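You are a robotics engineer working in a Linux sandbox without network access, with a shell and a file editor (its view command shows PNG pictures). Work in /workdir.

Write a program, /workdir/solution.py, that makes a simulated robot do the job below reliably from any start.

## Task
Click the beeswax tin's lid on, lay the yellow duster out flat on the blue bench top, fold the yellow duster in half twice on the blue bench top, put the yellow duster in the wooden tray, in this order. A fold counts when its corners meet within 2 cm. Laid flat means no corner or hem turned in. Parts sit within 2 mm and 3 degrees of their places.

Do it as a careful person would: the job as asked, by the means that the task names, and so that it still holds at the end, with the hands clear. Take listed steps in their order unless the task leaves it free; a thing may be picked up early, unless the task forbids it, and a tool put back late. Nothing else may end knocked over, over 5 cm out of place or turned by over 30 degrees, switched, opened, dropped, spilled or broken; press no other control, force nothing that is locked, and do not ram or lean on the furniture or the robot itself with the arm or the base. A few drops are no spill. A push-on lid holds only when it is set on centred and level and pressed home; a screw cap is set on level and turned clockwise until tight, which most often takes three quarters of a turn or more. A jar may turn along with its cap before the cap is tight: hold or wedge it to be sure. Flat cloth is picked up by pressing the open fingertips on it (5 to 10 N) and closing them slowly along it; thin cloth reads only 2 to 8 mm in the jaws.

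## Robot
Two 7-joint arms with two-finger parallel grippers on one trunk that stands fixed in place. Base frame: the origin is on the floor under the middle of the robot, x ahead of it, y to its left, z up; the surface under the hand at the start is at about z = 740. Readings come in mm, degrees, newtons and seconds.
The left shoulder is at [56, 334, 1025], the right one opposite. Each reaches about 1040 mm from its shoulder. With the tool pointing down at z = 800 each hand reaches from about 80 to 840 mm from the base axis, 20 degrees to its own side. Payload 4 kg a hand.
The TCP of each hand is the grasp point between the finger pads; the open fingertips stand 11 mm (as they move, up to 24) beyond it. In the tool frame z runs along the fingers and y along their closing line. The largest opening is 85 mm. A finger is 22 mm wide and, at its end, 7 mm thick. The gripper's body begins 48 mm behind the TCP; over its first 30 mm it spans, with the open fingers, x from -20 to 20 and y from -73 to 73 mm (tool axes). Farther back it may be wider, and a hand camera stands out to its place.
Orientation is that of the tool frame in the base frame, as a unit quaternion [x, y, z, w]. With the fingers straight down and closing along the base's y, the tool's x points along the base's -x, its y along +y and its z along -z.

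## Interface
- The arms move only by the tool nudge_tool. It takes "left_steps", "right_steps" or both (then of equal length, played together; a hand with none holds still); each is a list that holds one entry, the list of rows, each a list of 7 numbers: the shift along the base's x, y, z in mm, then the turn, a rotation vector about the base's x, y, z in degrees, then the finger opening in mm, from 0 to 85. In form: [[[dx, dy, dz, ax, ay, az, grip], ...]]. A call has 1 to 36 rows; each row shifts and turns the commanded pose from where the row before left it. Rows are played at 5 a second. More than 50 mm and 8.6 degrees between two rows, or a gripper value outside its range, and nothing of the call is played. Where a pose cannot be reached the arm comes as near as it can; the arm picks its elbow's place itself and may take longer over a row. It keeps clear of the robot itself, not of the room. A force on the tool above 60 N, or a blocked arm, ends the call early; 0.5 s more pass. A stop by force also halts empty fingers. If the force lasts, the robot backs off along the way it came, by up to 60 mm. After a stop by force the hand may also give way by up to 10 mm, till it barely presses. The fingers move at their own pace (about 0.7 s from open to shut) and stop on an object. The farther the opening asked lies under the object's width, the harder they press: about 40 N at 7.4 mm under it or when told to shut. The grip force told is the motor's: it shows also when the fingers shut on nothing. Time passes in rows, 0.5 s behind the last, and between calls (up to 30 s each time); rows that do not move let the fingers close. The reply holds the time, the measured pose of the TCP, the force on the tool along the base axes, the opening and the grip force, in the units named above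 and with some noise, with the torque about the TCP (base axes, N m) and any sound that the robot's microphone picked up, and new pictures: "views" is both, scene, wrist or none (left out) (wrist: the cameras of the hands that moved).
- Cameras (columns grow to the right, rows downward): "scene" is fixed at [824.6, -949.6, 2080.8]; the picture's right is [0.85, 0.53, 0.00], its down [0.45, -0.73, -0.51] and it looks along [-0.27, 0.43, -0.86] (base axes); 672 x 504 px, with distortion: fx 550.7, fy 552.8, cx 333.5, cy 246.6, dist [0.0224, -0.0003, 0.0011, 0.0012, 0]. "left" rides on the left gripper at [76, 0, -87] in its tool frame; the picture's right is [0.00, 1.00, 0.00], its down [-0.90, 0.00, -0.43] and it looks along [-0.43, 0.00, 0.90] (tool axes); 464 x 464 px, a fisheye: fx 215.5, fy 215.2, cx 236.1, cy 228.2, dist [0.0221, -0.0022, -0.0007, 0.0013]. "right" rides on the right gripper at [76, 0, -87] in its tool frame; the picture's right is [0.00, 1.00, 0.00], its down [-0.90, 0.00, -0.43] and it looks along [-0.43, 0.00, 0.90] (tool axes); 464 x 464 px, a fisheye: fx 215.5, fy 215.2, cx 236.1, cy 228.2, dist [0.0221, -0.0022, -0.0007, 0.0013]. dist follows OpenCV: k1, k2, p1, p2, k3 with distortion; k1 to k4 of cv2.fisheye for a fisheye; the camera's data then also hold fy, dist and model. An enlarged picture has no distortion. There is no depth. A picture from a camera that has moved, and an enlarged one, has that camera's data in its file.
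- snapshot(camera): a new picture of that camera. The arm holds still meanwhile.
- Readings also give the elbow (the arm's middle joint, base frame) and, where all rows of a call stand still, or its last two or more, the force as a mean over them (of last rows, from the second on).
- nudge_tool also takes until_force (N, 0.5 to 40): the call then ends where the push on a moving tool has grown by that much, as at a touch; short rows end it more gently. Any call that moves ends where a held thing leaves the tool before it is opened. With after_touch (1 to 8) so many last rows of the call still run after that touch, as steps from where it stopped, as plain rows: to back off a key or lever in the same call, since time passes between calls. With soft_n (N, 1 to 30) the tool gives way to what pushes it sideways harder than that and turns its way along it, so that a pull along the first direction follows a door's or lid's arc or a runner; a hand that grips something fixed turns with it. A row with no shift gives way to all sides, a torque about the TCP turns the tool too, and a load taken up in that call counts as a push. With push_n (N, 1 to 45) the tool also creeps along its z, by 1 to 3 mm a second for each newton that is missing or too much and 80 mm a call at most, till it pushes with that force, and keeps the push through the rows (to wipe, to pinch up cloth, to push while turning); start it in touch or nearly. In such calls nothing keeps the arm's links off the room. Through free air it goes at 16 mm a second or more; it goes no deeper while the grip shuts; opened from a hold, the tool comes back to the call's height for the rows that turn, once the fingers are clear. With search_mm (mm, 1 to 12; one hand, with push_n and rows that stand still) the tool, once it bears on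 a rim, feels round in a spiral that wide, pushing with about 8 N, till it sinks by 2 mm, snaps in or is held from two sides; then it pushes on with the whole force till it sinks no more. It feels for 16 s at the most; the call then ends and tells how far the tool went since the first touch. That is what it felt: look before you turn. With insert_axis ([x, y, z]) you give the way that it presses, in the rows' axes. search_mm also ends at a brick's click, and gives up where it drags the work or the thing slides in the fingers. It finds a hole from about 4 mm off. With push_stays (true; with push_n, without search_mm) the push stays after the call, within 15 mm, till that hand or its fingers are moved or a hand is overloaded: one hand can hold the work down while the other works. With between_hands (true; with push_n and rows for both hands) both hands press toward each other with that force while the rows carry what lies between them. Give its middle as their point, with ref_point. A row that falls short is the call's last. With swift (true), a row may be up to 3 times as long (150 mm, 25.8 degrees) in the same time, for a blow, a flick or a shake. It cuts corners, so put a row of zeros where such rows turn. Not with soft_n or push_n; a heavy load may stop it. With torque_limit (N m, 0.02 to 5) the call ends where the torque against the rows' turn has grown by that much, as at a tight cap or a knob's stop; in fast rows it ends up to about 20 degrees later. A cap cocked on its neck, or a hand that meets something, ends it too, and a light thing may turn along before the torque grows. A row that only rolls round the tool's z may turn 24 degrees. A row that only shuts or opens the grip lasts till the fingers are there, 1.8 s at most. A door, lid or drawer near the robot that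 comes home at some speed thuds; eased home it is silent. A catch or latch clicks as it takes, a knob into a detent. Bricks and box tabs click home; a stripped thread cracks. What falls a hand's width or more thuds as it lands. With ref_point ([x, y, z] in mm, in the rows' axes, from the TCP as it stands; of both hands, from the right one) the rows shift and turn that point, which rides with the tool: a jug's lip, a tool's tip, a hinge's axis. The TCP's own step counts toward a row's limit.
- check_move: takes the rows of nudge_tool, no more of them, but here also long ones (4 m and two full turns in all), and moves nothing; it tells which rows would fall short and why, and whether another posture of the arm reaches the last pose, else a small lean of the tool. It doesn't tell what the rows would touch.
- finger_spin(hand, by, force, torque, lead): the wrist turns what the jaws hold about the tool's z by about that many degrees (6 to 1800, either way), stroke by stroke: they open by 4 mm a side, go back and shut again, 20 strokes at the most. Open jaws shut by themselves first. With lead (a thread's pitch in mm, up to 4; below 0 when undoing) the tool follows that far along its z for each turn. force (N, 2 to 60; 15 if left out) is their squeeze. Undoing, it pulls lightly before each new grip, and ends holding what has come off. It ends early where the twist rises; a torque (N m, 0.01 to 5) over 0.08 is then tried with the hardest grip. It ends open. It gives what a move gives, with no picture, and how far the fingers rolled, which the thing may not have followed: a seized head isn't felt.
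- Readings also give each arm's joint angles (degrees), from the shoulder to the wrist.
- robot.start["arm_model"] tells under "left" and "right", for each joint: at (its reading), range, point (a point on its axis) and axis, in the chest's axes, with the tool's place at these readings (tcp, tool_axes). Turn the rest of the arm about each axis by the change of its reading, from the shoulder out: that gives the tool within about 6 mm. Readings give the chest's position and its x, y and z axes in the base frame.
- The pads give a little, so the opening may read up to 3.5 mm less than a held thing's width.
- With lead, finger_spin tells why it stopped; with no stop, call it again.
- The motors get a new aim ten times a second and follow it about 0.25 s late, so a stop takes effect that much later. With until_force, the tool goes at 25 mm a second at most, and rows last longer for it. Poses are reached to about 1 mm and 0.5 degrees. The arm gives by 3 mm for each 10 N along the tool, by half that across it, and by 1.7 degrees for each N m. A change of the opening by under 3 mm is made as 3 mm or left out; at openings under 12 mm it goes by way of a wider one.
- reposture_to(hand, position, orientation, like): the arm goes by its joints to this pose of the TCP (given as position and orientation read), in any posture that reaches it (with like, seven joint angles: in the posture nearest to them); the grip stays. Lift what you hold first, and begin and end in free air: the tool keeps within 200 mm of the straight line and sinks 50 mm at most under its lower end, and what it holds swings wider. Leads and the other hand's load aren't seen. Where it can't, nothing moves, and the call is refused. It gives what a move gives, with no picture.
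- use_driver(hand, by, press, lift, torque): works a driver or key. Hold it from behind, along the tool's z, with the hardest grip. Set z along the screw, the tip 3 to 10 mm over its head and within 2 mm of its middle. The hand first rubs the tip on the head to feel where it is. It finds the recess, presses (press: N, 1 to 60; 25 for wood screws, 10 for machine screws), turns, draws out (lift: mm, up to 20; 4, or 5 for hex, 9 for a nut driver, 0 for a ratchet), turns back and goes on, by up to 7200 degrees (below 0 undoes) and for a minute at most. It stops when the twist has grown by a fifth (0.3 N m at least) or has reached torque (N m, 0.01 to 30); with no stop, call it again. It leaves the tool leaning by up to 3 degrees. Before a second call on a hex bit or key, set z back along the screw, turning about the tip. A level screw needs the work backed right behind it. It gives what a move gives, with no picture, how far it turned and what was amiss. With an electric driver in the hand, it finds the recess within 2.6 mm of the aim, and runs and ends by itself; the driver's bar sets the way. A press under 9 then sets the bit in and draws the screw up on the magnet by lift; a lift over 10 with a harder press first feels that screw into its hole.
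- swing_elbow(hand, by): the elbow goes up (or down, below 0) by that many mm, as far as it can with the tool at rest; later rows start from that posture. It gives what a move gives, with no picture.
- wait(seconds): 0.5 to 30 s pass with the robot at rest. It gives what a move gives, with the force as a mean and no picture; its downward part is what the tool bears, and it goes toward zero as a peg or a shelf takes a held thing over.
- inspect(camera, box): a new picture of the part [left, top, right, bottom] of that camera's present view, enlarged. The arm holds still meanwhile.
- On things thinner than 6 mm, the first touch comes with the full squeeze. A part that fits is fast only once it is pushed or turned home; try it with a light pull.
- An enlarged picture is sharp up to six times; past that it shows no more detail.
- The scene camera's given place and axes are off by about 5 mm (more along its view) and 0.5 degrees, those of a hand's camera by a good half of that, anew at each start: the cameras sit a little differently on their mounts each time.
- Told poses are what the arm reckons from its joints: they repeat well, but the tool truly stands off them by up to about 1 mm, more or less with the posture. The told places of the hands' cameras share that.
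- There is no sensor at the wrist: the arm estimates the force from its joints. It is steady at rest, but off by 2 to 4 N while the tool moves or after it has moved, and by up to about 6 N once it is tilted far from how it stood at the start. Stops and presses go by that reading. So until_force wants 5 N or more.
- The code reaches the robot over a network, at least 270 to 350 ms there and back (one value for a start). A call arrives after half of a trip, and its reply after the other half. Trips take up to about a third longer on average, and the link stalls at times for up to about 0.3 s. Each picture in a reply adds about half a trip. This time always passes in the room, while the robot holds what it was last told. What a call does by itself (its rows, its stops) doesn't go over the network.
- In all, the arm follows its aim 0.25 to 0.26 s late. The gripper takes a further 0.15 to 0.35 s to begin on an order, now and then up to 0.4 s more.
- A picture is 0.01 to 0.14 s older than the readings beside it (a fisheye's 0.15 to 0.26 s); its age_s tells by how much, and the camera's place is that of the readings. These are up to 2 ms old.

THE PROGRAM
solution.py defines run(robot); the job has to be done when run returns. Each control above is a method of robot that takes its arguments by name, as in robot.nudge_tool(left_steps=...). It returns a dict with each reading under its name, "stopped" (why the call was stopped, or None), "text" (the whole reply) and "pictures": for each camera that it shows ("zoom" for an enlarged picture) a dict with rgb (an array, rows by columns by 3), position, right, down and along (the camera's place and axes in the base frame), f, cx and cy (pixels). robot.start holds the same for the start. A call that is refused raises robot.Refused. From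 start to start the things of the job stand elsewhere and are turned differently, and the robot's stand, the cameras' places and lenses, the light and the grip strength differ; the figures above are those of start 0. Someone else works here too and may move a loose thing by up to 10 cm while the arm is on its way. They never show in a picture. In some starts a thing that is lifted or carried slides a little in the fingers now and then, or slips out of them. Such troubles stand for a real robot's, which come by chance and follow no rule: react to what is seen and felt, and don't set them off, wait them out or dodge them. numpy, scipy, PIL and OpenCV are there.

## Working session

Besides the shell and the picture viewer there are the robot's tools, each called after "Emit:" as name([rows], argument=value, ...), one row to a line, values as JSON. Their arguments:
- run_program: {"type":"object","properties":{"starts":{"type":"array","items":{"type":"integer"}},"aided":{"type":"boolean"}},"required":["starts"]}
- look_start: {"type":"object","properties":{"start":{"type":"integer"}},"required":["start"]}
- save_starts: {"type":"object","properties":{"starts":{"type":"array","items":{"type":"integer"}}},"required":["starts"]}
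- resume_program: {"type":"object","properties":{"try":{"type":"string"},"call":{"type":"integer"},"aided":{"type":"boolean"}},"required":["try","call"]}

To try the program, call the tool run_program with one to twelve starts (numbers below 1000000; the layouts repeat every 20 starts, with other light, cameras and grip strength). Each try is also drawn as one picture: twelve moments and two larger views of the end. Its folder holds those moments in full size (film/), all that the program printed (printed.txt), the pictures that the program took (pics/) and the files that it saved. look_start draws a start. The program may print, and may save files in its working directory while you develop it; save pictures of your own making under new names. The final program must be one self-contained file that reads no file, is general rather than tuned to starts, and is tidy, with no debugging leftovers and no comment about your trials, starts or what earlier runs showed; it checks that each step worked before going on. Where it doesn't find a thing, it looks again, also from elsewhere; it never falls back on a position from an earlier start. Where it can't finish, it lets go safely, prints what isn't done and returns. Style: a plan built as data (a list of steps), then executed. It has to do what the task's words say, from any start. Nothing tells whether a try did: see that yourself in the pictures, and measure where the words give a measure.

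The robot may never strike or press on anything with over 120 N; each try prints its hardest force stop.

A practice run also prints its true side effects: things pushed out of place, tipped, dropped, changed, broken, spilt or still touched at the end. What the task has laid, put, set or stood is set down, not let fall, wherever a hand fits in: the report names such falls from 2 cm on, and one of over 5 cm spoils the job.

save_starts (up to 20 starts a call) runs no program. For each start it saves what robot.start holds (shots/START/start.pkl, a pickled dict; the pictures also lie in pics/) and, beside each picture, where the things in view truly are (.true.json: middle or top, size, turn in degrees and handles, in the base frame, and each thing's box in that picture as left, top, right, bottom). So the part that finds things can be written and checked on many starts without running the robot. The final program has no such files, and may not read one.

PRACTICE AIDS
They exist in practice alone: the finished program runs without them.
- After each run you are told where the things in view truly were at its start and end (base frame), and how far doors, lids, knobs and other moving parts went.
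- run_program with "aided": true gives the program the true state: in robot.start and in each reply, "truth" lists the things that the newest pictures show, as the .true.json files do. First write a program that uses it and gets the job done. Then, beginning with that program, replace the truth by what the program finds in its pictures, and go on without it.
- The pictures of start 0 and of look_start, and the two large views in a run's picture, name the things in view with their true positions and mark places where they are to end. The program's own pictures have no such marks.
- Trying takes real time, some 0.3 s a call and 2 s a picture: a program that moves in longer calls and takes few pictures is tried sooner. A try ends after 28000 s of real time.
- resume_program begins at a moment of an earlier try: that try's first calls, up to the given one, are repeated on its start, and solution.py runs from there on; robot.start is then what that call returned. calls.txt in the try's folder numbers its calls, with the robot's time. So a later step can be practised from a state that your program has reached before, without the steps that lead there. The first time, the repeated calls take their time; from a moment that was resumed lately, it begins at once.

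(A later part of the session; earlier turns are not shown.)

Emit:
run_program(starts=[23,24,25,26,27,28,30,31,33,34,35,38], aided=true)

```text
start 23: the program ran to its end; ended at 430 s after 212 calls; force stops 0; side effects: none; picture: runs/044_start23/film.png
truly, at the start (base frame, mm): beeswax tin middle [380.0, 350.0, 754.0], turned -36.0 degrees; beeswax lid middle [357.0, 452.0, 745.0], turned -20.0 degrees; yellow duster middle [407.0, -17.0, 760.0], its own corners [[459.0, 17.0, 741.0], [531.0, -26.0, 748.0], [340.0, 8.0, 783.0], [308.0, 40.0, 741.0]], 22% lying open; blue bench top top [578.0, -10.0, 740.0], turned -90.0 degrees; duster tray top [427.0, -437.0, 745.0], turned -91.0 degrees; pink t-shirt middle [748.0, 425.0, 776.0], its own corners (two of the hem, then the upper outer ends) [[678.0, 423.0, 746.0], [739.0, 424.0, 746.0], [778.0, 329.0, 745.0], [691.0, 506.0, 749.0]], the middle of its top edge [833.0, 427.0, 747.0], 19% lying open; wash basket middle [743.0, 420.0, 777.0], turned -90.0 degrees
truly, at the end (base frame, mm): beeswax tin middle [380.0, 350.0, 754.0], turned -36.0 degrees; beeswax lid middle [357.0, 452.0, 745.0], turned -20.0 degrees; yellow duster middle [660.0, 24.0, 748.0], its own corners [[712.0, -191.0, 757.0], [515.0, 0.0, 741.0], [731.0, 110.0, 757.0], [545.0, 64.0, 766.0]], 41% lying open; blue bench top top [578.0, -10.0, 740.0], turned -90.0 degrees; duster tray top [427.0, -437.0, 745.0], turned -91.0 degrees; wooden tray middle [427.0, -437.0, 755.0], turned -91.0 degrees; folded pink t-shirt middle [705.0, -435.0, 771.0], turned -89.0 degrees; folded pink t-shirt middle [715.0, -431.0, 750.0], turned -91.0 degrees
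lay the duster out flat: the pinch did not take the cloth well
lay the duster out flat: the pinch did not take the cloth well
CAP

start 24: the program ran to its end; ended at 417 s after 198 calls; force stops 0; side effects: none; picture: runs/044_start24/film.png
truly, at the start (base frame, mm): beeswax tin middle [323.0, 221.0, 754.0], turned -9.0 degrees; beeswax lid middle [322.0, 316.0, 745.0], turned -171.0 degrees; yellow duster middle [310.0, -59.0, 762.0], its own corners [[353.0, -1.0, 741.0], [420.0, -91.0, 743.0], [278.0, -15.0, 786.0], [219.0, 17.0, 756.0]], 21% lying open; blue bench top top [528.0, -60.0, 740.0], turned -90.0 degrees; duster tray top [388.0, -472.0, 745.0], turned -96.0 degrees; pink t-shirt middle [698.0, 376.0, 776.0], its own corners (two of the hem, then the upper outer ends) [[628.0, 373.0, 746.0], [689.0, 374.0, 746.0], [728.0, 279.0, 745.0], [641.0, 456.0, 749.0]], the middle of its top edge [783.0, 377.0, 747.0], 19% lying open; wash basket middle [693.0, 370.0, 777.0], turned -90.0 degrees
truly, at the end (base frame, mm): beeswax tin middle [323.0, 221.0, 754.0], turned -9.0 degrees; beeswax lid middle [322.0, 316.0, 745.0], turned -171.0 degrees; yellow duster middle [530.0, -108.0, 752.0], its own corners [[621.0, -154.0, 741.0], [450.0, -47.0, 767.0], [397.0, 18.0, 741.0], [543.0, 19.0, 741.0]], 33% lying open; blue bench top top [528.0, -60.0, 740.0], turned -90.0 degrees; duster tray top [388.0, -472.0, 745.0], turned -96.0 degrees; wooden tray middle [388.0, -472.0, 755.0], turned -96.0 degrees; folded pink t-shirt middle [655.0, -484.0, 771.0], turned -89.0 degrees; folded pink t-shirt middle [665.0, -480.0, 750.0], turned -91.0 degrees
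CAP

start 25: the program ran to its end; ended at 439 s after 230 calls; force stops 0; side effects: none; picture: runs/044_start25/film.png
truly, at the start (base frame, mm): beeswax tin middle [448.0, 374.0, 754.0], turned 67.0 degrees; beeswax lid middle [430.0, 583.0, 745.0], turned 178.0 degrees; yellow duster middle [398.0, -13.0, 760.0], its own corners [[438.0, 36.0, 741.0], [511.0, -43.0, 741.0], [371.0, 24.0, 782.0], [320.0, 69.0, 710.0]], 22% lying open; blue bench top top [628.0, 40.0, 740.0], turned -90.0 degrees; duster tray top [489.0, -358.0, 745.0], turned -94.0 degrees
truly, at the end (base frame, mm): beeswax tin middle [448.0, 374.0, 754.0], turned 67.0 degrees; beeswax lid middle [430.0, 583.0, 745.0], turned 178.0 degrees; yellow duster middle [646.0, 21.0, 743.0], its own corners [[748.0, -132.0, 772.0], [471.0, -121.0, 741.0], [506.0, 210.0, 741.0], [747.0, 30.0, 757.0]], 79% lying open; blue bench top top [628.0, 40.0, 740.0], turned -90.0 degrees; duster tray top [489.0, -358.0, 745.0], turned -94.0 degrees; wooden tray middle [489.0, -358.0, 755.0], turned -94.0 degrees
CAP

start 26: the program ran to its end; ended at 427 s after 212 calls; force stops 0; side effects: none; picture: runs/044_start26/film.png
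truly, at the start (base frame, mm): beeswax tin middle [473.0, 363.0, 754.0], turned -121.0 degrees; beeswax lid middle [441.0, 494.0, 745.0], turned 71.0 degrees; yellow duster middle [495.0, -76.0, 761.0], its own corners [[550.0, -58.0, 741.0], [607.0, -109.0, 741.0], [477.0, -41.0, 789.0], [414.0, 11.0, 741.0]], 23% lying open; blue bench top top [678.0, -10.0, 740.0], turned -90.0 degrees; duster tray top [523.0, -404.0, 745.0], turned -95.0 degrees
truly, at the end (base frame, mm): beeswax tin middle [473.0, 363.0, 754.0], turned -121.0 degrees; beeswax lid middle [441.0, 494.0, 745.0], turned 71.0 degrees; yellow duster middle [615.0, -44.0, 749.0], its own corners [[559.0, -267.0, 741.0], [565.0, -34.0, 753.0], [588.0, 168.0, 741.0], [559.0, -52.0, 743.0]], 34% lying open; blue bench top top [678.0, -10.0, 740.0], turned -90.0 degrees; duster tray top [523.0, -404.0, 745.0], turned -95.0 degrees; wooden tray middle [523.0, -404.0, 755.0], turned -95.0 degrees
CAP

start 27: the program ran to its end; ended at 437 s after 219 calls; force stops 0; side effects: none; picture: runs/044_start27/film.png
truly, at the start (base frame, mm): beeswax tin middle [493.0, 283.0, 754.0], turned -9.0 degrees; beeswax lid middle [410.0, 443.0, 745.0], turned 58.0 degrees; yellow duster middle [425.0, -65.0, 759.0], its own corners [[462.0, -9.0, 741.0], [544.0, -85.0, 741.0], [397.0, -26.0, 789.0], [397.0, 21.0, 741.0]], 22% lying open; blue bench top top [628.0, -10.0, 740.0], turned -90.0 degrees; duster tray top [492.0, -460.0, 745.0], turned -91.0 degrees; pink t-shirt middle [798.0, 426.0, 776.0], its own corners (two of the hem, then the upper outer ends) [[728.0, 423.0, 746.0], [789.0, 424.0, 746.0], [828.0, 329.0, 745.0], [741.0, 506.0, 749.0]], the middle of its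 top edge [883.0, 427.0, 747.0], 19% lying open; wash basket middle [793.0, 420.0, 777.0], turned -90.0 degrees
truly, at the end (base frame, mm): beeswax tin middle [493.0, 283.0, 754.0], turned -9.0 degrees; beeswax lid middle [410.0, 443.0, 745.0], turned 58.0 degrees; yellow duster middle [687.0, -24.0, 746.0], its own corners [[805.0, -147.0, 741.0], [503.0, -139.0, 742.0], [570.0, 88.0, 741.0], [764.0, 114.0, 753.0]], 65% lying open; blue bench top top [628.0, -10.0, 740.0], turned -90.0 degrees; duster tray top [492.0, -460.0, 745.0], turned -91.0 degrees; wooden tray middle [492.0, -460.0, 755.0], turned -91.0 degrees
CAP

start 28: the program ran to its end; ended at 453 s after 213 calls; force stops 0; side effects: none; picture: runs/044_start28/film.png
truly, at the start (base frame, mm): beeswax tin middle [421.0, 158.0, 754.0], turned -163.0 degrees; beeswax lid middle [379.0, 302.0, 745.0], turned 162.0 degrees; yellow duster middle [337.0, -4.0, 761.0], its own corners [[374.0, 42.0, 741.0], [456.0, -35.0, 750.0], [317.0, 27.0, 785.0], [254.0, 99.0, 741.0]], 22% lying open; blue bench top top [528.0, -10.0, 740.0], turned -90.0 degrees; duster tray top [380.0, -414.0, 745.0], turned -94.0 degrees; pink t-shirt middle [698.0, 425.0, 776.0], its own corners (two of the hem, then the upper outer ends) [[628.0, 423.0, 746.0], [689.0, 424.0, 746.0], [728.0, 329.0, 745.0], [641.0, 506.0, 749.0]], the middle of its top edge [783.0, 427.0, 747.0], 19% lying open; wash basket middle [693.0, 420.0, 777.0], turned -90.0 degrees
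truly, at the end (base frame, mm): beeswax tin middle [421.0, 158.0, 754.0], turned -163.0 degrees; beeswax lid middle [379.0, 302.0, 745.0], turned 162.0 degrees; yellow duster middle [529.0, -99.0, 743.0], its own corners [[367.0, 71.0, 741.0], [641.0, 62.0, 758.0], [670.0, -198.0, 766.0], [370.0, -262.0, 741.0]], 86% lying open; blue bench top top [528.0, -10.0, 740.0], turned -90.0 degrees; duster tray top [380.0, -414.0, 745.0], turned -94.0 degrees; wooden tray middle [380.0, -414.0, 755.0], turned -94.0 degrees; folded pink t-shirt middle [655.0, -435.0, 771.0], turned -89.0 degrees; folded pink t-shirt middle [665.0, -431.0, 750.0], turned -91.0 degrees
CAP

start 30: the program ran to its end; ended at 510 s after 266 calls; force stops 0; side effects: none; picture: runs/044_start30/film.png
truly, at the start (base frame, mm): beeswax tin middle [370.0, 455.0, 754.0], turned 32.0 degrees; beeswax lid middle [380.0, 320.0, 745.0], turned 149.0 degrees; yellow duster middle [387.0, -122.0, 763.0], its own corners [[420.0, -77.0, 741.0], [500.0, -141.0, 741.0], [359.0, -86.0, 790.0], [350.0, -51.0, 741.0]], 21% lying open; blue bench top top [578.0, -60.0, 740.0], turned -90.0 degrees; duster tray top [414.0, -450.0, 745.0], turned -90.0 degrees; pink t-shirt middle [748.0, 375.0, 776.0], its own corners (two of the hem, then the upper outer ends) [[678.0, 373.0, 746.0], [739.0, 374.0, 746.0], [778.0, 279.0, 745.0], [691.0, 456.0, 749.0]], the middle of its top edge [833.0, 377.0, 747.0], 19% lying open; wash basket middle [743.0, 370.0, 777.0], turned -90.0 degrees
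truly, at the end (base frame, mm): beeswax tin middle [370.0, 455.0, 754.0], turned 32.0 degrees; beeswax lid middle [380.0, 320.0, 745.0], turned 149.0 degrees; yellow duster middle [415.0, -439.0, 750.0], its own corners [[476.0, -343.0, 758.0], [477.0, -341.0, 757.0], [489.0, -359.0, 746.0], [469.0, -379.0, 752.0]], 28% lying open; blue bench top top [578.0, -60.0, 740.0], turned -90.0 degrees; duster tray top [414.0, -450.0, 745.0], turned -90.0 degrees; wooden tray middle [414.0, -450.0, 755.0], turned -90.0 degrees
CAP

start 31: the program ran to its end; ended at 510 s after 247 calls; force stops 0; side effects: none; picture: runs/044_start31/film.png
truly, at the start (base frame, mm): beeswax tin middle [466.0, 39.0, 754.0], turned -71.0 degrees; beeswax lid middle [320.0, 204.0, 745.0], turned -135.0 degrees; yellow duster middle [312.0, -114.0, 760.0], its own corners [[363.0, -78.0, 741.0], [432.0, -148.0, 741.0], [239.0, -83.0, 774.0], [212.0, -52.0, 710.0]], 22% lying open; blue bench top top [528.0, -110.0, 740.0], turned -90.0 degrees; duster tray top [384.0, -520.0, 745.0], turned -85.0 degrees; pink t-shirt middle [698.0, 326.0, 776.0], its own corners (two of the hem, then the upper outer ends) [[628.0, 323.0, 746.0], [689.0, 324.0, 746.0], [728.0, 229.0, 745.0], [641.0, 406.0, 749.0]], the middle of its top edge [783.0, 327.0, 747.0], 19% lying open; wash basket middle [693.0, 320.0, 777.0], turned -90.0 degrees
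truly, at the end (base frame, mm): beeswax tin middle [466.0, 39.0, 754.0], turned -71.0 degrees; beeswax lid middle [320.0, 204.0, 745.0], turned -135.0 degrees; yellow duster middle [393.0, -516.0, 756.0], its own corners [[469.0, -431.0, 746.0], [439.0, -438.0, 750.0], [426.0, -433.0, 746.0], [478.0, -465.0, 746.0]], 24% lying open; blue bench top top [528.0, -110.0, 740.0], turned -90.0 degrees; duster tray top [384.0, -520.0, 745.0], turned -85.0 degrees; wooden tray middle [384.0, -520.0, 755.0], turned -85.0 degrees; folded pink t-shirt middle [655.0, -534.0, 771.0], turned -89.0 degrees; folded pink t-shirt middle [665.0, -530.0, 750.0], turned -91.0 degrees; pink t-shirt middle [698.0, 326.0, 776.0], its own corners (two of the hem, then the upper outer ends) [[628.0, 323.0, 746.0], [689.0, 324.0, 746.0], [728.0, 229.0, 745.0], [641.0, 406.0, 749.0]], the middle of its top edge [783.0, 327.0, 747.0], 19% lying open; wash basket middle [693.0, 320.0, 777.0], turned -90.0 degrees
Done.

start 33: the program ran to its end; ended at 389 s after 197 calls; force stops 0; side effects: none; picture: runs/044_start33/film.png
truly, at the start (base frame, mm): beeswax tin middle [530.0, 389.0, 754.0], turned 95.0 degrees; beeswax lid middle [590.0, 219.0, 745.0], turned 104.0 degrees; yellow duster middle [545.0, -94.0, 764.0], its own corners [[579.0, -31.0, 741.0], [656.0, -115.0, 741.0], [534.0, -68.0, 801.0], [489.0, -5.0, 743.0]], 20% lying open; blue bench top top [728.0, -10.0, 740.0], turned -90.0 degrees; duster tray top [574.0, -466.0, 745.0], turned -87.0 degrees
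truly, at the end (base frame, mm): beeswax tin middle [530.0, 389.0, 754.0], turned 95.0 degrees; beeswax lid middle [592.0, 217.0, 745.0], turned 103.0 degrees; yellow duster middle [572.0, -472.0, 750.0], its own corners [[641.0, -386.0, 746.0], [641.0, -384.0, 752.0], [643.0, -382.0, 754.0], [646.0, -398.0, 751.0]], 25% lying open; blue bench top top [728.0, -10.0, 740.0], turned -90.0 degrees; duster tray top [574.0, -466.0, 745.0], turned -87.0 degrees; wooden tray middle [574.0, -466.0, 755.0], turned -87.0 degrees
Done.

start 34: the program ran to its end; ended at 405 s after 198 calls; force stops 0; side effects: none; picture: runs/044_start34/film.png
truly, at the start (base frame, mm): beeswax tin middle [466.0, 183.0, 754.0], turned -140.0 degrees; beeswax lid middle [433.0, 378.0, 745.0], turned -174.0 degrees; yellow duster middle [469.0, -131.0, 762.0], its own corners [[509.0, -91.0, 741.0], [581.0, -162.0, 741.0], [440.0, -96.0, 791.0], [440.0, -50.0, 745.0]], 22% lying open; blue bench top top [678.0, -60.0, 740.0], turned -90.0 degrees; duster tray top [518.0, -419.0, 745.0], turned -90.0 degrees; pink t-shirt middle [848.0, 376.0, 776.0], its own corners (two of the hem, then the upper outer ends) [[778.0, 373.0, 746.0], [839.0, 374.0, 746.0], [878.0, 279.0, 745.0], [791.0, 456.0, 749.0]], the middle of its top edge [933.0, 377.0, 747.0], 19% lying open; wash basket middle [843.0, 370.0, 777.0], turned -90.0 degrees
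truly, at the end (base frame, mm): beeswax tin middle [466.0, 183.0, 754.0], turned -140.0 degrees; beeswax lid middle [433.0, 378.0, 745.0], turned -174.0 degrees; yellow duster middle [758.0, -76.0, 751.0], its own corners [[757.0, -272.0, 741.0], [751.0, -163.0, 758.0], [689.0, 98.0, 749.0], [785.0, -161.0, 744.0]], 26% lying open; blue bench top top [678.0, -60.0, 740.0], turned -90.0 degrees; duster tray top [518.0, -419.0, 745.0], turned -90.0 degrees; wooden tray middle [518.0, -419.0, 755.0], turned -90.0 degrees
CAP

start 35: the program ran to its end; ended at 354 s after 185 calls; force stops 0; side effects: none; picture: runs/044_start35/film.png
truly, at the start (base frame, mm): beeswax tin middle [577.0, 95.0, 754.0], turned 21.0 degrees; beeswax lid middle [464.0, 385.0, 745.0], turned 66.0 degrees; yellow duster middle [517.0, -182.0, 761.0], its own corners [[574.0, -162.0, 741.0], [627.0, -221.0, 741.0], [506.0, -140.0, 784.0], [422.0, -112.0, 741.0]], 23% lying open; blue bench top top [678.0, -110.0, 740.0], turned -90.0 degrees; duster tray top [531.0, -482.0, 745.0], turned -92.0 degrees; wooden tray middle [531.0, -482.0, 755.0], turned -92.0 degrees
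truly, at the end (base frame, mm): beeswax tin middle [577.0, 95.0, 754.0], turned 21.0 degrees; beeswax lid middle [464.0, 385.0, 745.0], turned 66.0 degrees; yellow duster middle [535.0, -486.0, 751.0], its own corners [[635.0, -447.0, 746.0], [620.0, -412.0, 748.0], [623.0, -415.0, 746.0], [627.0, -433.0, 746.0]], 25% lying open; blue bench top top [678.0, -110.0, 740.0], turned -90.0 degrees; duster tray top [531.0, -482.0, 745.0], turned -92.0 degrees; wooden tray middle [531.0, -482.0, 755.0], turned -92.0 degrees
lay the duster out flat: the pinch did not take the cloth well
lay the duster out flat: the pinch did not take the cloth well
Done.

start 38: the program ran to its end; ended at 406 s after 197 calls; force stops 0; side effects: none; picture: runs/044_start38/film.png
truly, at the start (base frame, mm): beeswax tin middle [479.0, 58.0, 754.0], turned -7.0 degrees; beeswax lid middle [373.0, 224.0, 745.0], turned 149.0 degrees; yellow duster middle [364.0, -114.0, 763.0], its own corners [[398.0, -60.0, 741.0], [469.0, -160.0, 741.0], [348.0, -73.0, 792.0], [336.0, -38.0, 741.0]], 21% lying open; blue bench top top [578.0, -60.0, 740.0], turned -90.0 degrees; duster tray top [415.0, -485.0, 745.0], turned -89.0 degrees; pink t-shirt middle [748.0, 376.0, 776.0], its own corners (two of the hem, then the upper outer ends) [[678.0, 373.0, 746.0], [739.0, 374.0, 746.0], [778.0, 279.0, 745.0], [691.0, 456.0, 749.0]], the middle of its top edge [833.0, 377.0, 747.0], 19% lying open; wash basket middle [743.0, 370.0, 777.0], turned -90.0 degrees
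truly, at the end (base frame, mm): beeswax tin middle [479.0, 58.0, 754.0], turned -7.0 degrees; beeswax lid middle [373.0, 224.0, 745.0], turned 149.0 degrees; yellow duster middle [602.0, -163.0, 745.0], its own corners [[415.0, -302.0, 741.0], [719.0, -288.0, 741.0], [691.0, -37.0, 767.0], [472.0, -40.0, 741.0]], 80% lying open; blue bench top top [578.0, -60.0, 740.0], turned -90.0 degrees; duster tray top [415.0, -485.0, 745.0], turned -89.0 degrees; wooden tray middle [415.0, -485.0, 755.0], turned -89.0 degrees; folded pink t-shirt middle [705.0, -484.0, 771.0], turned -89.0 degrees; folded pink t-shirt middle [715.0, -480.0, 750.0], turned -91.0 degrees
CAP
```

```bash
cd /workdir/dev; wc -l core.py see.py plan.py job.py; python3 sm.py '044_start*'
```

```text
  292 core.py
  368 see.py
  246 plan.py
  466 job.py
 1372 total
===== 044_start23
 1 #9 t23 A0.23 h0.50 000 fl[44,15] s169,168,108,193 | o0.22 [84,197,62,153,127,233] => tip tn97 g8.4/16
 2 #26 t58 A0.37 h0.65 000 fl[42,17] s375,56,347,26 | o0.35 [254,259,194,110,123,362] => pair131 tn-46 g2.1/21 2.5/20 taut244 (rp)
 3 #47 t112 A0.89 h0.95 000 fl[38] s330,294,274,329 | o0.85 [327,328,226,306,432,401] => pair289 tn-85 g2.5/21 2.5/20 FWD (rp)
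 4 #69 t157 A0.79 h0.73 000 fl[] s330,251,334,250 | o0.78 [265,330,268,328,426,420] => slide_in tn0
 5 #83 t176 A1.05 h1.00 100 fl[] s334,330,338,334 | o1.0 [333,334,328,333,473,466] => fold_once tn3 g2.5/20 2.5/21
 6 #102 t212 A0.53 h0.68 010 fl[] s339,167,339,166 | o0.5 [6,334,5,335,340,329] 50 => fold_again tn-91 g2.5/20 4.8/13
 7 #120 t252 A0.31 h0.57 000 fl[40] s202,163,165,146 | o0.3 [82,31,108,3,110,79] => tip tn115 g24.9/0 !the pinch did not take the cloth well
 8 #131 t271 A0.31 h0.57 000 fl[40] s199,163,163,150 | o0.3 [82,30,106,4,109,80] => tip tn20 g25.6/0 !the pinch did not take the cloth well
 9 #142 t290 A0.31 h0.57 000 fl[38,14] s203,163,162,150 | o0.31 [75,33,109,7,102,81] => tip tn120 g2.1/22
10 #160 t324 A0.33 h0.50 000 fl[30,21] s348,14,334,92 | o0.32 [47,279,206,126,323,79] => tip tn110 g3.2/21
11 #176 t357 A0.29 h0.44 000 fl[11] s185,150,146,148 | o0.28 [99,232,145,102,197,88] => tip tn5 g5.1/21
12 #193 t392 A0.35 h0.60 000 fl[44] s288,173,261,47 | o0.33 [126,258,203,137,333,127] => pair238 tn3 g6.8/17 1.5/20 slack281 LEFT
13 #212 t428 A0.44 h0.64 000 fl[66,51] s140,287,333,152 | o0.41 [275,243,192,305,302,75]
===== 044_start24
 1 #9 t24 A0.23 h0.60 000 fl[52] s201,164,125,147 | o0.21 [112,167,74,136,89,229] => tip tn100 g2.5/40
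 2 #26 t59 A0.43 h0.50 000 fl[] s428,81,382,16 | o0.42 [256,203,225,192,66,425] => pair118 tn-7 g3.7/14 1.9/40 taut168
 3 #45 t101 A0.45 h0.58 000 fl[84,71] s204,281,204,203 | o0.42 [86,94,250,249,135,299] => pair189 tn-69 g2.5/40 3.1/39 taut192
 4 #64 t141 A0.56 h0.56 000 fl[37] s175,253,259,301 | o0.54 [161,269,254,172,159,318] => pair229 tn81 g2.5/40 6.5/22 taut225 (rp) (rp)
 5 #87 t196 A0.86 h0.72 000 fl[41] s330,283,304,291 | o0.8 [243,272,279,325,397,393] => pair285 tn-1 g2.8/12 2.5/40 FWD
 6 #107 t231 A0.80 h0.73 000 fl[] s329,259,335,250 | o0.79 [274,331,277,318,430,422] => slide_in tn0
 7 #121 t250 A1.05 h1.00 100 fl[] s328,336,335,334 | o1.0 [335,333,329,323,472,461] => fold_once tn-0 g2.5/40 2.5/40
 8 #140 t288 A0.53 h0.68 010 fl[] s337,164,341,164 | o0.53 [6,335,22,324,335,325] 50 => fold_again tn-91 g3.1/40 3.1/40
 9 #158 t329 A0.28 h0.54 001 fl[14] s168,165,165,171 | o0.27 [17,4,11,11,20,10] => put_away tn-94 g6.8/25
10 #177 t363 A0.24 h0.49 000 fl[12] s166,166,126,153 | o0.23 [11,5,63,70,16,65] => tip tn30 g1.9/40 (rp)
11 #198 t414 A0.35 h0.47 000 fl[77,17] s309,85,256,153 | o0.33 [203,88,146,190,282,117]
===== 044_start25
 1 #11 t27 A0.22 h0.40 000 fl[48] s188,138,116,153 | o0.22 [108,161,99,126,79,224] => tip tn88 g3.5/23
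 2 #29 t63 A0.51 h0.31 000 fl[] s335,160,394,61 | o0.49 [291,267,166,151,55,432] => pair113 tn-44 g8.6/22 1.6/23 taut112
 3 #48 t101 A0.61 h0.65 000 fl[116] s206,270,184,295 | o0.58 [143,230,243,91,206,233] => pair201 tn87 g2.3/23 2.3/23 taut199
 4 #70 t144 A0.88 h0.89 000 fl[43] s308,303,284,299 | o0.87 [308,305,265,269,444,359] => pair280 tn-2 g2.3/22 2.3/23 FWD
 5 #90 t179 A0.81 h0.74 000 fl[] s326,264,326,258 | o0.82 [326,282,335,274,434,430] => slide_in tn0
 6 #104 t198 A1.02 h1.00 100 fl[] s331,328,325,330 | o1.0 [333,333,333,335,474,469] => fold_once tn-1 g2.3/23 2.3/22
 7 #123 t234 A0.52 h0.69 000 fl[21,13] s331,164,327,162 | o0.52 [334,17,336,23,349,321] => pair281 tn1 g10.9/22 5.5/16
 8 #145 t270 A0.51 h0.67 000 fl[70] s337,160,326,155 | o0.51 [331,74,332,60,348,328] => pair293 tn-1 g3.1/23 3.5/23
 9 #166 t310 A0.38 h0.64 000 fl[13] s328,115,342,105 | o0.38 [333,35,333,22,343,326] => pair281 tn0 g6.2/10 2.0/23
10 #188 t353 A0.44 h0.38 000 fl[54] s313,242,330,65 | o0.44 [310,184,307,21,309,297] => pair133 tn-59 g3.1/21 2.7/23 taut114
11 #209 t397 A0.60 h0.32 000 fl[34,23] s216,307,213,290 | o0.59 [311,148,241,115,313,292] => pair121 tn7 g6.2/15 2.3/22 taut124
12 #230 t437 A0.80 h0.63 000 fl[66] s329,297,242,302 | o0.79 [279,333,301,163,420,315]
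===== 044_start26
 1 #11 t27 A0.24 h0.47 000 fl[63,16] s166,175,131,176 | o0.23 [76,154,95,153,89,227] => tip tn111 g4.0/24
 2 #29 t63 A0.39 h0.50 000 fl[61] s323,161,380,23 | o0.38 [248,304,100,149,65,397] => pair177 tn5 g4.5/14 2.4/24 taut169
 3 #48 t102 A0.78 h0.72 000 fl[] s241,309,235,315 | o0.73 [213,239,322,243,419,274] => pair264 tn-85 g2.4/24 2.4/24 taut242 FWD
 4 #70 t144 A0.75 h0.51 000 fl[] s298,274,293,267 | o0.75 [260,264,269,282,384,377] => slide_in tn0
 5 #84 t164 A0.95 h0.74 000 fl[] s301,343,294,338 | o0.91 [262,334,267,338,434,421] => pair293 tn-90 g2.9/10 2.4/23 FWD
 6 #104 t204 A0.81 h0.73 000 fl[] s334,264,338,247 | o0.8 [284,335,274,332,443,426] => slide_in tn0 (rp)
 7 #120 t232 A1.06 h1.00 100 fl[] s334,336,338,334 | o1.0 [336,337,336,334,478,472] => fold_once tn-1 g2.4/24 2.4/24
 8 #139 t272 A0.53 h0.68 010 fl[] s342,166,339,167 | o0.51 [3,338,5,335,340,333] 78 => fold_again tn-90 g5.6/17 4.0/24
 9 #157 t312 A0.27 h0.55 001 fl[28] s142,160,165,185 | o0.26 [6,38,47,5,43,10] => put_away tn-107 g10.4/23
10 #176 t346 A0.35 h0.16 000 fl[45,19,17,14,14,13,13,12,11,11,10] s242,190,119,226 | o0.25 [45,46,45,64,91,29] => tip tn-165 g1.9/24
11 #194 t387 A0.33 h0.48 000 fl[59,55,51,38] s219,164,257,125 | o0.31 [47,170,69,172,204,130] => tip tn155 g1.9/24
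12 #212 t424 A0.35 h0.34 000 fl[17] s410,59,417,34 | o0.34 [233,204,222,215,436,21]
===== 044_start27
 1 #9 t24 A0.23 h0.42 000 fl[53,18] s155,181,124,142 | o0.22 [112,166,67,72,83,181] => tip tn-75 g3.2/20
 2 #26 t56 A0.36 h0.40 000 fl[16] s349,73,293,152 | o0.36 [154,242,71,265,212,311] => tip tn121 g11.5/20
 3 #43 t89 A0.51 h0.40 000 fl[] s324,122,315,169 | o0.5 [72,230,118,279,162,345] => pair258 tn38 g2.9/20 4.5/20 slack279
 4 #65 t133 A0.69 h0.65 000 fl[106] s291,180,336,275 | o0.67 [56,275,238,281,260,331] => pair229 tn-22 g2.6/20 3.2/20 taut219
 5 #87 t174 A0.86 h0.74 000 fl[46] s322,282,325,289 | o0.84 [255,324,255,325,422,402] => pair279 tn-4 g2.9/15 2.6/20 FWD
 6 #109 t213 A0.81 h0.74 000 fl[] s322,268,330,263 | o0.83 [287,331,284,324,438,431] => slide_in tn0
 7 #123 t232 A1.02 h1.00 100 fl[] s330,330,330,333 | o1.0 [334,333,333,333,475,468] => fold_once tn-1 g2.6/20 2.6/20
 8 #142 t269 A0.51 h0.68 010 fl[] s331,162,331,165 | o0.5 [2,334,14,332,335,331] 78 => fold_again tn-90 g12.2/18 3.8/20
 9 #160 t308 A0.27 h0.55 001 fl[23] s172,161,162,162 | o0.27 [37,45,4,8,8,44] => put_away tn-89 g10.2/19
10 #179 t340 A0.40 h0.18 000 fl[60,46,11,11] s254,216,183,195 | o0.27 [77,55,3,48,50,55] => tip tn45 g2.9/20 (rp)
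11 #199 t389 A0.41 h0.47 000 fl[76,51] s343,115,264,187 | o0.4 [290,143,144,298,414,128] => pair195 tn-55 g9.9/17 2.6/18 taut213
12 #219 t434 A0.66 h0.74 000 fl[37] s283,269,262,220 | o0.65 [302,237,196,264,332,364]
===== 044_start28
 1 #9 t24 A0.22 h0.54 000 fl[52,12] s195,166,121,171 | o0.22 [113,156,105,133,74,243] => tip tn-45 g3.5/22
 2 #26 t58 A0.32 h0.36 000 fl[17,13] s365,58,335,60 | o0.31 [112,141,157,278,126,290] => tip tn-150 g4.5/22
 3 #43 t96 A0.47 h0.55 000 fl[12] s332,32,388,122 | o0.44 [252,195,203,208,63,336] => pair162 tn-49 g3.5/22 2.9/22 taut174
 4 #62 t138 A0.79 h0.84 000 fl[57,55,16] s330,248,280,257 | o0.75 [328,245,194,236,311,380] => pair289 tn-10 g2.6/22 2.6/22 FWD
 5 #82 t174 A0.83 h0.73 000 fl[] s334,265,325,267 | o0.84 [329,272,328,278,434,423] => slide_in tn0
 6 #96 t193 A1.05 h1.00 100 fl[] s334,332,326,335 | o1.0 [333,337,329,333,472,470] => fold_once tn-0 g2.6/22 2.6/22
 7 #115 t230 A0.53 h0.68 010 fl[] s336,169,334,166 | o0.52 [334,2,335,4,336,333] 50 => fold_again tn-90 g5.1/15 4.5/22
 8 #132 t267 A0.28 h0.54 001 fl[] s170,168,166,170 | o0.27 [10,2,9,7,9,10] => put_away tn-94 g2.6/22
 9 #152 t306 A0.23 h0.54 000 fl[35,22] s130,149,162,140 | o0.22 [57,2,12,60,58,13] => tip tn165 g3.5/22
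10 #170 t348 A0.38 h0.52 000 fl[73,12] s276,125,257,153 | o0.36 [255,12,196,56,247,204] => pair149 tn-5 g2.6/18 2.6/22 taut152
11 #190 t394 A0.69 h0.62 000 fl[33,22] s267,304,205,309 | o0.66 [213,269,215,231,362,291] => pair233 tn-89 g2.6/22 2.6/17 taut230 (rp)
12 #213 t450 A0.90 h0.70 000 fl[32] s331,298,299,300 | o0.86 [275,262,308,333,406,423]
===== 044_start30
 1 #11 t27 A0.23 h0.51 000 fl[57] s192,168,116,139 | o0.21 [102,159,61,75,79,175] => tip tn92 g2.7/43
 2 #29 t62 A0.61 h0.45 000 fl[] s305,235,333,132 | o0.56 [219,170,264,240,58,428] => pair161 tn-58 g3.0/14 1.9/43 taut158
 3 #51 t104 A0.89 h0.74 000 fl[61,33] s319,288,332,261 | o0.83 [206,313,283,262,341,402] => pair278 tn-4 g2.7/43 2.3/43 FWD
 4 #71 t139 A0.88 h0.77 000 fl[] s323,276,338,280 | o0.86 [284,314,291,336,440,428] => slide_in tn0
 5 #85 t159 A1.07 h1.00 100 fl[] s332,337,341,339 | o1.0 [335,329,336,336,475,470] => fold_once tn1 g2.3/43 2.3/43
 6 #104 t195 A0.54 h0.68 010 fl[] s344,168,343,163 | o0.5 [12,330,3,338,340,328] 78 => fold_again tn-90 g4.2/43 4.2/43
 7 #122 t234 A0.27 h0.52 001 fl[] s170,168,165,169 | o0.26 [13,14,3,3,2,15] => put_away tn-93 g4.2/43
 8 #141 t266 A0.42 h0.07 000 fl[73,63,12,12,12,12,11] s250,205,213,238 | o0.23 [4,25,9,20,27,18] => tip tn30 g1.9/43
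 9 #158 t300 A0.56 h0.68 000 fl[42] s345,140,291,182 | o0.52 [171,239,222,186,341,224] => pair133 tn86 g2.7/43 1.9/43 taut263
10 #177 t348 A1.05 h1.00 000 fl[] s338,329,307,329 | o0.98 [297,310,334,322,459,432] => pair293 tn3 g2.3/43 2.3/43 FWD
11 #197 t383 A0.86 h0.73 000 fl[] s335,272,323,263 | o0.81 [309,262,329,282,424,414] => slide_in tn0
12 #211 t400 A1.07 h1.00 100 fl[] s338,337,322,341 | o1.0 [313,319,334,329,468,448] => fold_once tn-1 g2.3/43 2.3/42
13 #230 t436 A0.54 h0.68 010 fl[] s339,169,342,167 | o0.5 [333,2,333,4,334,332] 50 => fold_again tn-90 g2.7/43 3.4/42
14 #247 t473 A0.28 h0.54 001 fl[23] s158,171,159,184 | o0.27 [5,23,7,27,27,24] => put_away tn-87 g5.3/11
15 #266 t509 A0.50 h0.02 000 fl[58] s250,239,253,242 | o0.28 [2,24,29,37,24,39]
===== 044_start31
 1 #9 t24 A0.23 h0.45 000 fl[27,24,17] s189,142,118,174 | o0.22 [98,206,76,156,128,242] => tip tn106 g3.3/41
 2 #26 t61 A0.33 h0.34 000 fl[57,14,10] s335,119,362,41 | o0.31 [269,300,109,85,58,340] => tip tn-49 g3.3/39
 3 #43 t96 A0.49 h0.67 000 fl[37,30] s280,70,371,237 | o0.46 [238,302,211,268,90,340] => pair212 tn57 g3.3/42 2.0/42 taut215
 4 #63 t138 A0.84 h0.81 000 fl[48] s283,330,262,329 | o0.8 [312,258,331,231,390,417] => pair229 tn-2 g4.8/41 2.4/41 taut223
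 5 #85 t181 A0.79 h0.54 000 fl[34,25] s279,300,283,301 | o0.77 [268,234,267,224,359,345] => pair229 tn-88 g2.4/42 2.0/42 taut229
 6 #107 t225 A0.85 h0.54 000 fl[34,23] s298,304,295,302 | o0.83 [262,270,266,278,383,377] => pair229 tn1 g2.4/42 2.4/16 taut223 (rp)
 7 #131 t276 A0.84 h0.56 000 fl[32] s302,305,306,294 | o0.81 [269,270,270,292,404,372] => pair229 tn-85 g2.4/42 2.4/42 taut219
 8 #153 t322 A0.84 h0.57 000 fl[33] s302,279,295,325 | o0.81 [267,281,326,268,414,393] => pair245 tn88 g2.0/42 2.4/42 taut241 FWD (rp)
 9 #176 t371 A0.86 h0.75 000 fl[] s330,271,329,273 | o0.84 [327,282,324,295,437,433] => slide_in tn0
10 #190 t391 A1.05 h1.00 100 fl[] s330,336,331,334 | o1.0 [330,332,329,337,472,467] => fold_once tn0 g2.4/42 2.4/33
11 #209 t429 A0.53 h0.68 010 fl[] s338,169,332,166 | o0.52 [333,8,331,8,336,328] 78 => fold_again tn-90 g4.4/12 3.5/42
12 #226 t467 A0.28 h0.54 001 fl[15] s164,163,163,182 | o0.27 [29,6,17,19,29,13] => put_away tn-86 g3.3/14
13 #246 t506 A0.25 h0.54 001 fl[26] s150,159,153,170 | o0.24 [31,14,61,35,43,48] IN TRAY
===== 044_start33
 1 #11 t26 A0.21 h0.48 000 fl[57] s162,149,124,128 | o0.2 [114,144,97,94,84,200] => tip tn94 g3.6/37
 2 #29 t62 A0.44 h0.65 000 fl[] s373,156,274,54 | o0.42 [225,296,148,152,105,376] => pair173 tn-19 g2.4/37 3.2/37 taut169
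 3 #49 t103 A0.75 h0.57 000 fl[] s328,273,253,300 | o0.72 [233,277,259,332,431,342] => pair241 tn-15 g2.0/37 2.4/37 taut238 FWD
 4 #70 t144 A0.81 h0.75 000 fl[] s322,264,326,259 | o0.81 [277,322,279,326,432,422] => slide_in tn0
 5 #84 t163 A0.64 h0.52 000 fl[] s326,243,326,219 | o1.0 [329,322,336,334,473,461] => pair285 tn-1 g2.4/37 2.4/37
 6 #105 t204 A0.96 h0.86 000 fl[] s331,322,340,300 | o0.94 [310,319,326,335,464,448] => pair285 tn3 g2.4/16 2.4/32 FWD
 7 #125 t242 A0.83 h0.74 000 fl[] s326,264,331,265 | o0.84 [278,330,279,330,436,427] => slide_in tn0
 8 #139 t262 A1.05 h1.00 100 fl[] s331,334,331,334 | o1.0 [331,330,336,335,475,467] => fold_once tn1 g2.4/36 2.4/14
 9 #158 t304 A0.53 h0.68 010 fl[] s334,166,337,164 | o0.52 [3,336,3,334,336,334] 78 => fold_again tn-90 g4.4/37 3.6/37 (rp)
10 #177 t350 A0.26 h0.53 001 fl[] s169,164,163,163 | o0.25 [9,6,2,16,15,7] => put_away tn-87 g3.2/37
11 #196 t384 A0.27 h0.55 001 fl[17,10] s166,148,175,171 | o0.25 [6,3,17,14,9,15] IN TRAY
===== 044_start34
 1 #11 t26 A0.24 h0.50 000 fl[56] s179,161,118,164 | o0.22 [101,164,65,80,85,180] => tip tn95 g3.2/30
 2 #28 t59 A0.47 h0.48 000 fl[] s418,108,332,73 | o0.44 [269,293,180,178,31,408] => pair181 tn80 g3.2/12 2.0/29 taut177
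 3 #48 t102 A0.90 h0.75 000 fl[] s327,331,249,353 | o0.85 [326,314,188,330,344,456] => pair245 tn0 g2.4/30 2.4/30 taut242 FWD
 4 #71 t142 A0.84 h0.74 000 fl[] s327,266,334,271 | o0.82 [326,290,332,278,435,435] => slide_in tn0
 5 #85 t161 A1.06 h1.00 100 fl[] s338,335,332,342 | o1.0 [333,337,332,336,477,470] => fold_once tn1 g2.4/30 2.4/30
 6 #104 t199 A0.53 h0.68 010 fl[] s342,166,339,168 | o0.51 [332,16,336,3,339,329] 50 => fold_again tn-90 g3.2/30 3.6/29
 7 #122 t240 A0.29 h0.55 001 fl[18] s167,164,162,175 | o0.28 [20,5,5,28,23,10] => put_away tn-86 g2.0/24
 8 #142 t279 A0.38 h0.13 000 fl[47,43,41,19,14] s253,228,192,175 | o0.27 [51,7,7,63,58,13] => tip tn30 g2.8/30
 9 #159 t322 A0.26 h0.46 000 fl[55,51] s211,126,264,76 | o0.25 [121,95,158,58,215,64] => tip tn-10 g1.6/30
10 #177 t357 A0.42 h0.55 000 fl[78,30] s418,156,344,33 | o0.41 [126,286,296,114,408,44] => pair121 tn0 g11.2/29 6.4/12 taut126
11 #198 t402 A0.26 h0.39 000 fl[49,14] s282,126,341,98 | o0.26 [110,268,276,115,376,37]
===== 044_start35
 1 #9 t25 A0.25 h0.55 000 fl[62,43,29,18] s170,161,138,167 | o0.23 [79,152,98,160,83,232] => tip tn45 g3.5/42
 2 #26 t59 A0.53 h0.93 000 fl[] s326,121,327,172 | o0.51 [119,328,156,270,361,291] => pair254 tn-24 g26.9/0 25.0/0 !the pinch did not take the cloth well
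 3 #42 t86 A0.53 h0.92 000 fl[68] s323,111,318,161 | o0.51 [109,318,143,269,348,286] => pair175 tn-43 g27.3/0 25.0/0 !the pinch did not take the cloth well
 4 #57 t110 A0.50 h0.93 000 fl[66,61] s301,104,323,165 | o0.49 [104,323,135,261,339,287] => pair173 tn-48 g2.7/42 3.5/41 taut168
 5 #76 t148 A0.57 h0.64 000 fl[55,54] s330,56,322,233 | o0.52 [83,328,191,213,258,291] => pair289 tn-43 g2.3/42 3.1/10
 6 #94 t186 A0.90 h0.74 000 fl[43] s334,279,339,302 | o0.85 [230,314,271,331,430,384] => pair289 tn-8 g2.3/42 2.3/42 FWD
 7 #114 t221 A0.84 h0.74 000 fl[] s334,269,330,266 | o0.83 [283,328,278,329,439,425] => slide_in tn0
 8 #128 t240 A1.05 h1.00 100 fl[] s335,337,330,335 | o1.0 [336,328,335,334,473,470] => fold_once tn-0 g2.3/42 2.3/12
 9 #147 t277 A0.54 h0.68 010 fl[10] s334,166,345,165 | o0.5 [5,334,10,333,339,328] 78 => fold_again tn-89 g5.1/29 3.9/14
10 #164 t313 A0.27 h0.54 001 fl[] s168,167,160,170 | o0.26 [5,6,17,21,5,24] => put_away tn-86 g2.0/42
11 #184 t351 A0.27 h0.56 001 fl[25,23] s165,156,168,154 | o0.25 [38,5,18,16,34,22] IN TRAY
===== 044_start38
 1 #11 t27 A0.22 h0.56 000 fl[56] s183,150,132,116 | o0.21 [123,158,63,66,73,180] => tip tn99 g3.2/44
 2 #28 t63 A0.35 h0.39 000 fl[62,30] s366,77,373,16 | o0.33 [200,308,57,173,126,363] => pair133 tn13 g2.4/44 3.5/43 taut126 (rp)
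 3 #52 t117 A0.51 h0.62 000 fl[17] s236,220,241,179 | o0.48 [193,255,194,161,228,322] => pair169 tn15 g1.9/44 2.7/10 taut161
 4 #72 t161 A0.79 h0.80 000 fl[35] s221,296,320,327 | o0.75 [327,218,271,316,424,369] => pair273 tn74 g1.9/43 2.4/44 FWD
 5 #92 t200 A0.85 h0.74 000 fl[] s334,270,334,270 | o0.84 [328,282,335,285,438,434] => slide_in tn0
 6 #106 t218 A1.05 h1.00 100 fl[] s331,336,335,339 | o0.98 [333,337,336,337,477,473] => fold_once tn-0 g2.4/17 2.4/44
 7 #124 t256 A0.53 h0.68 010 fl[] s336,169,335,169 | o0.51 [335,4,337,2,338,334] 50 => fold_again tn-90 g3.5/44 3.5/44
 8 #141 t291 A0.27 h0.52 001 fl[] s167,168,171,170 | o0.26 [13,4,3,13,11,6] => put_away tn-89 g1.9/44
 9 #160 t326 A0.28 h0.55 000 fl[33] s166,154,180,166 | o0.26 [26,33,2,13,13,32] => tip tn-15 g1.9/44
10 #178 t360 A0.40 h0.49 000 fl[77,47] s270,70,320,125 | o0.37 [159,203,66,146,106,268] => pair175 tn1 g1.9/44 2.4/44 taut260
11 #197 t402 A0.85 h0.72 000 fl[21] s300,302,290,258 | o0.8 [304,254,221,268,384,350]
```

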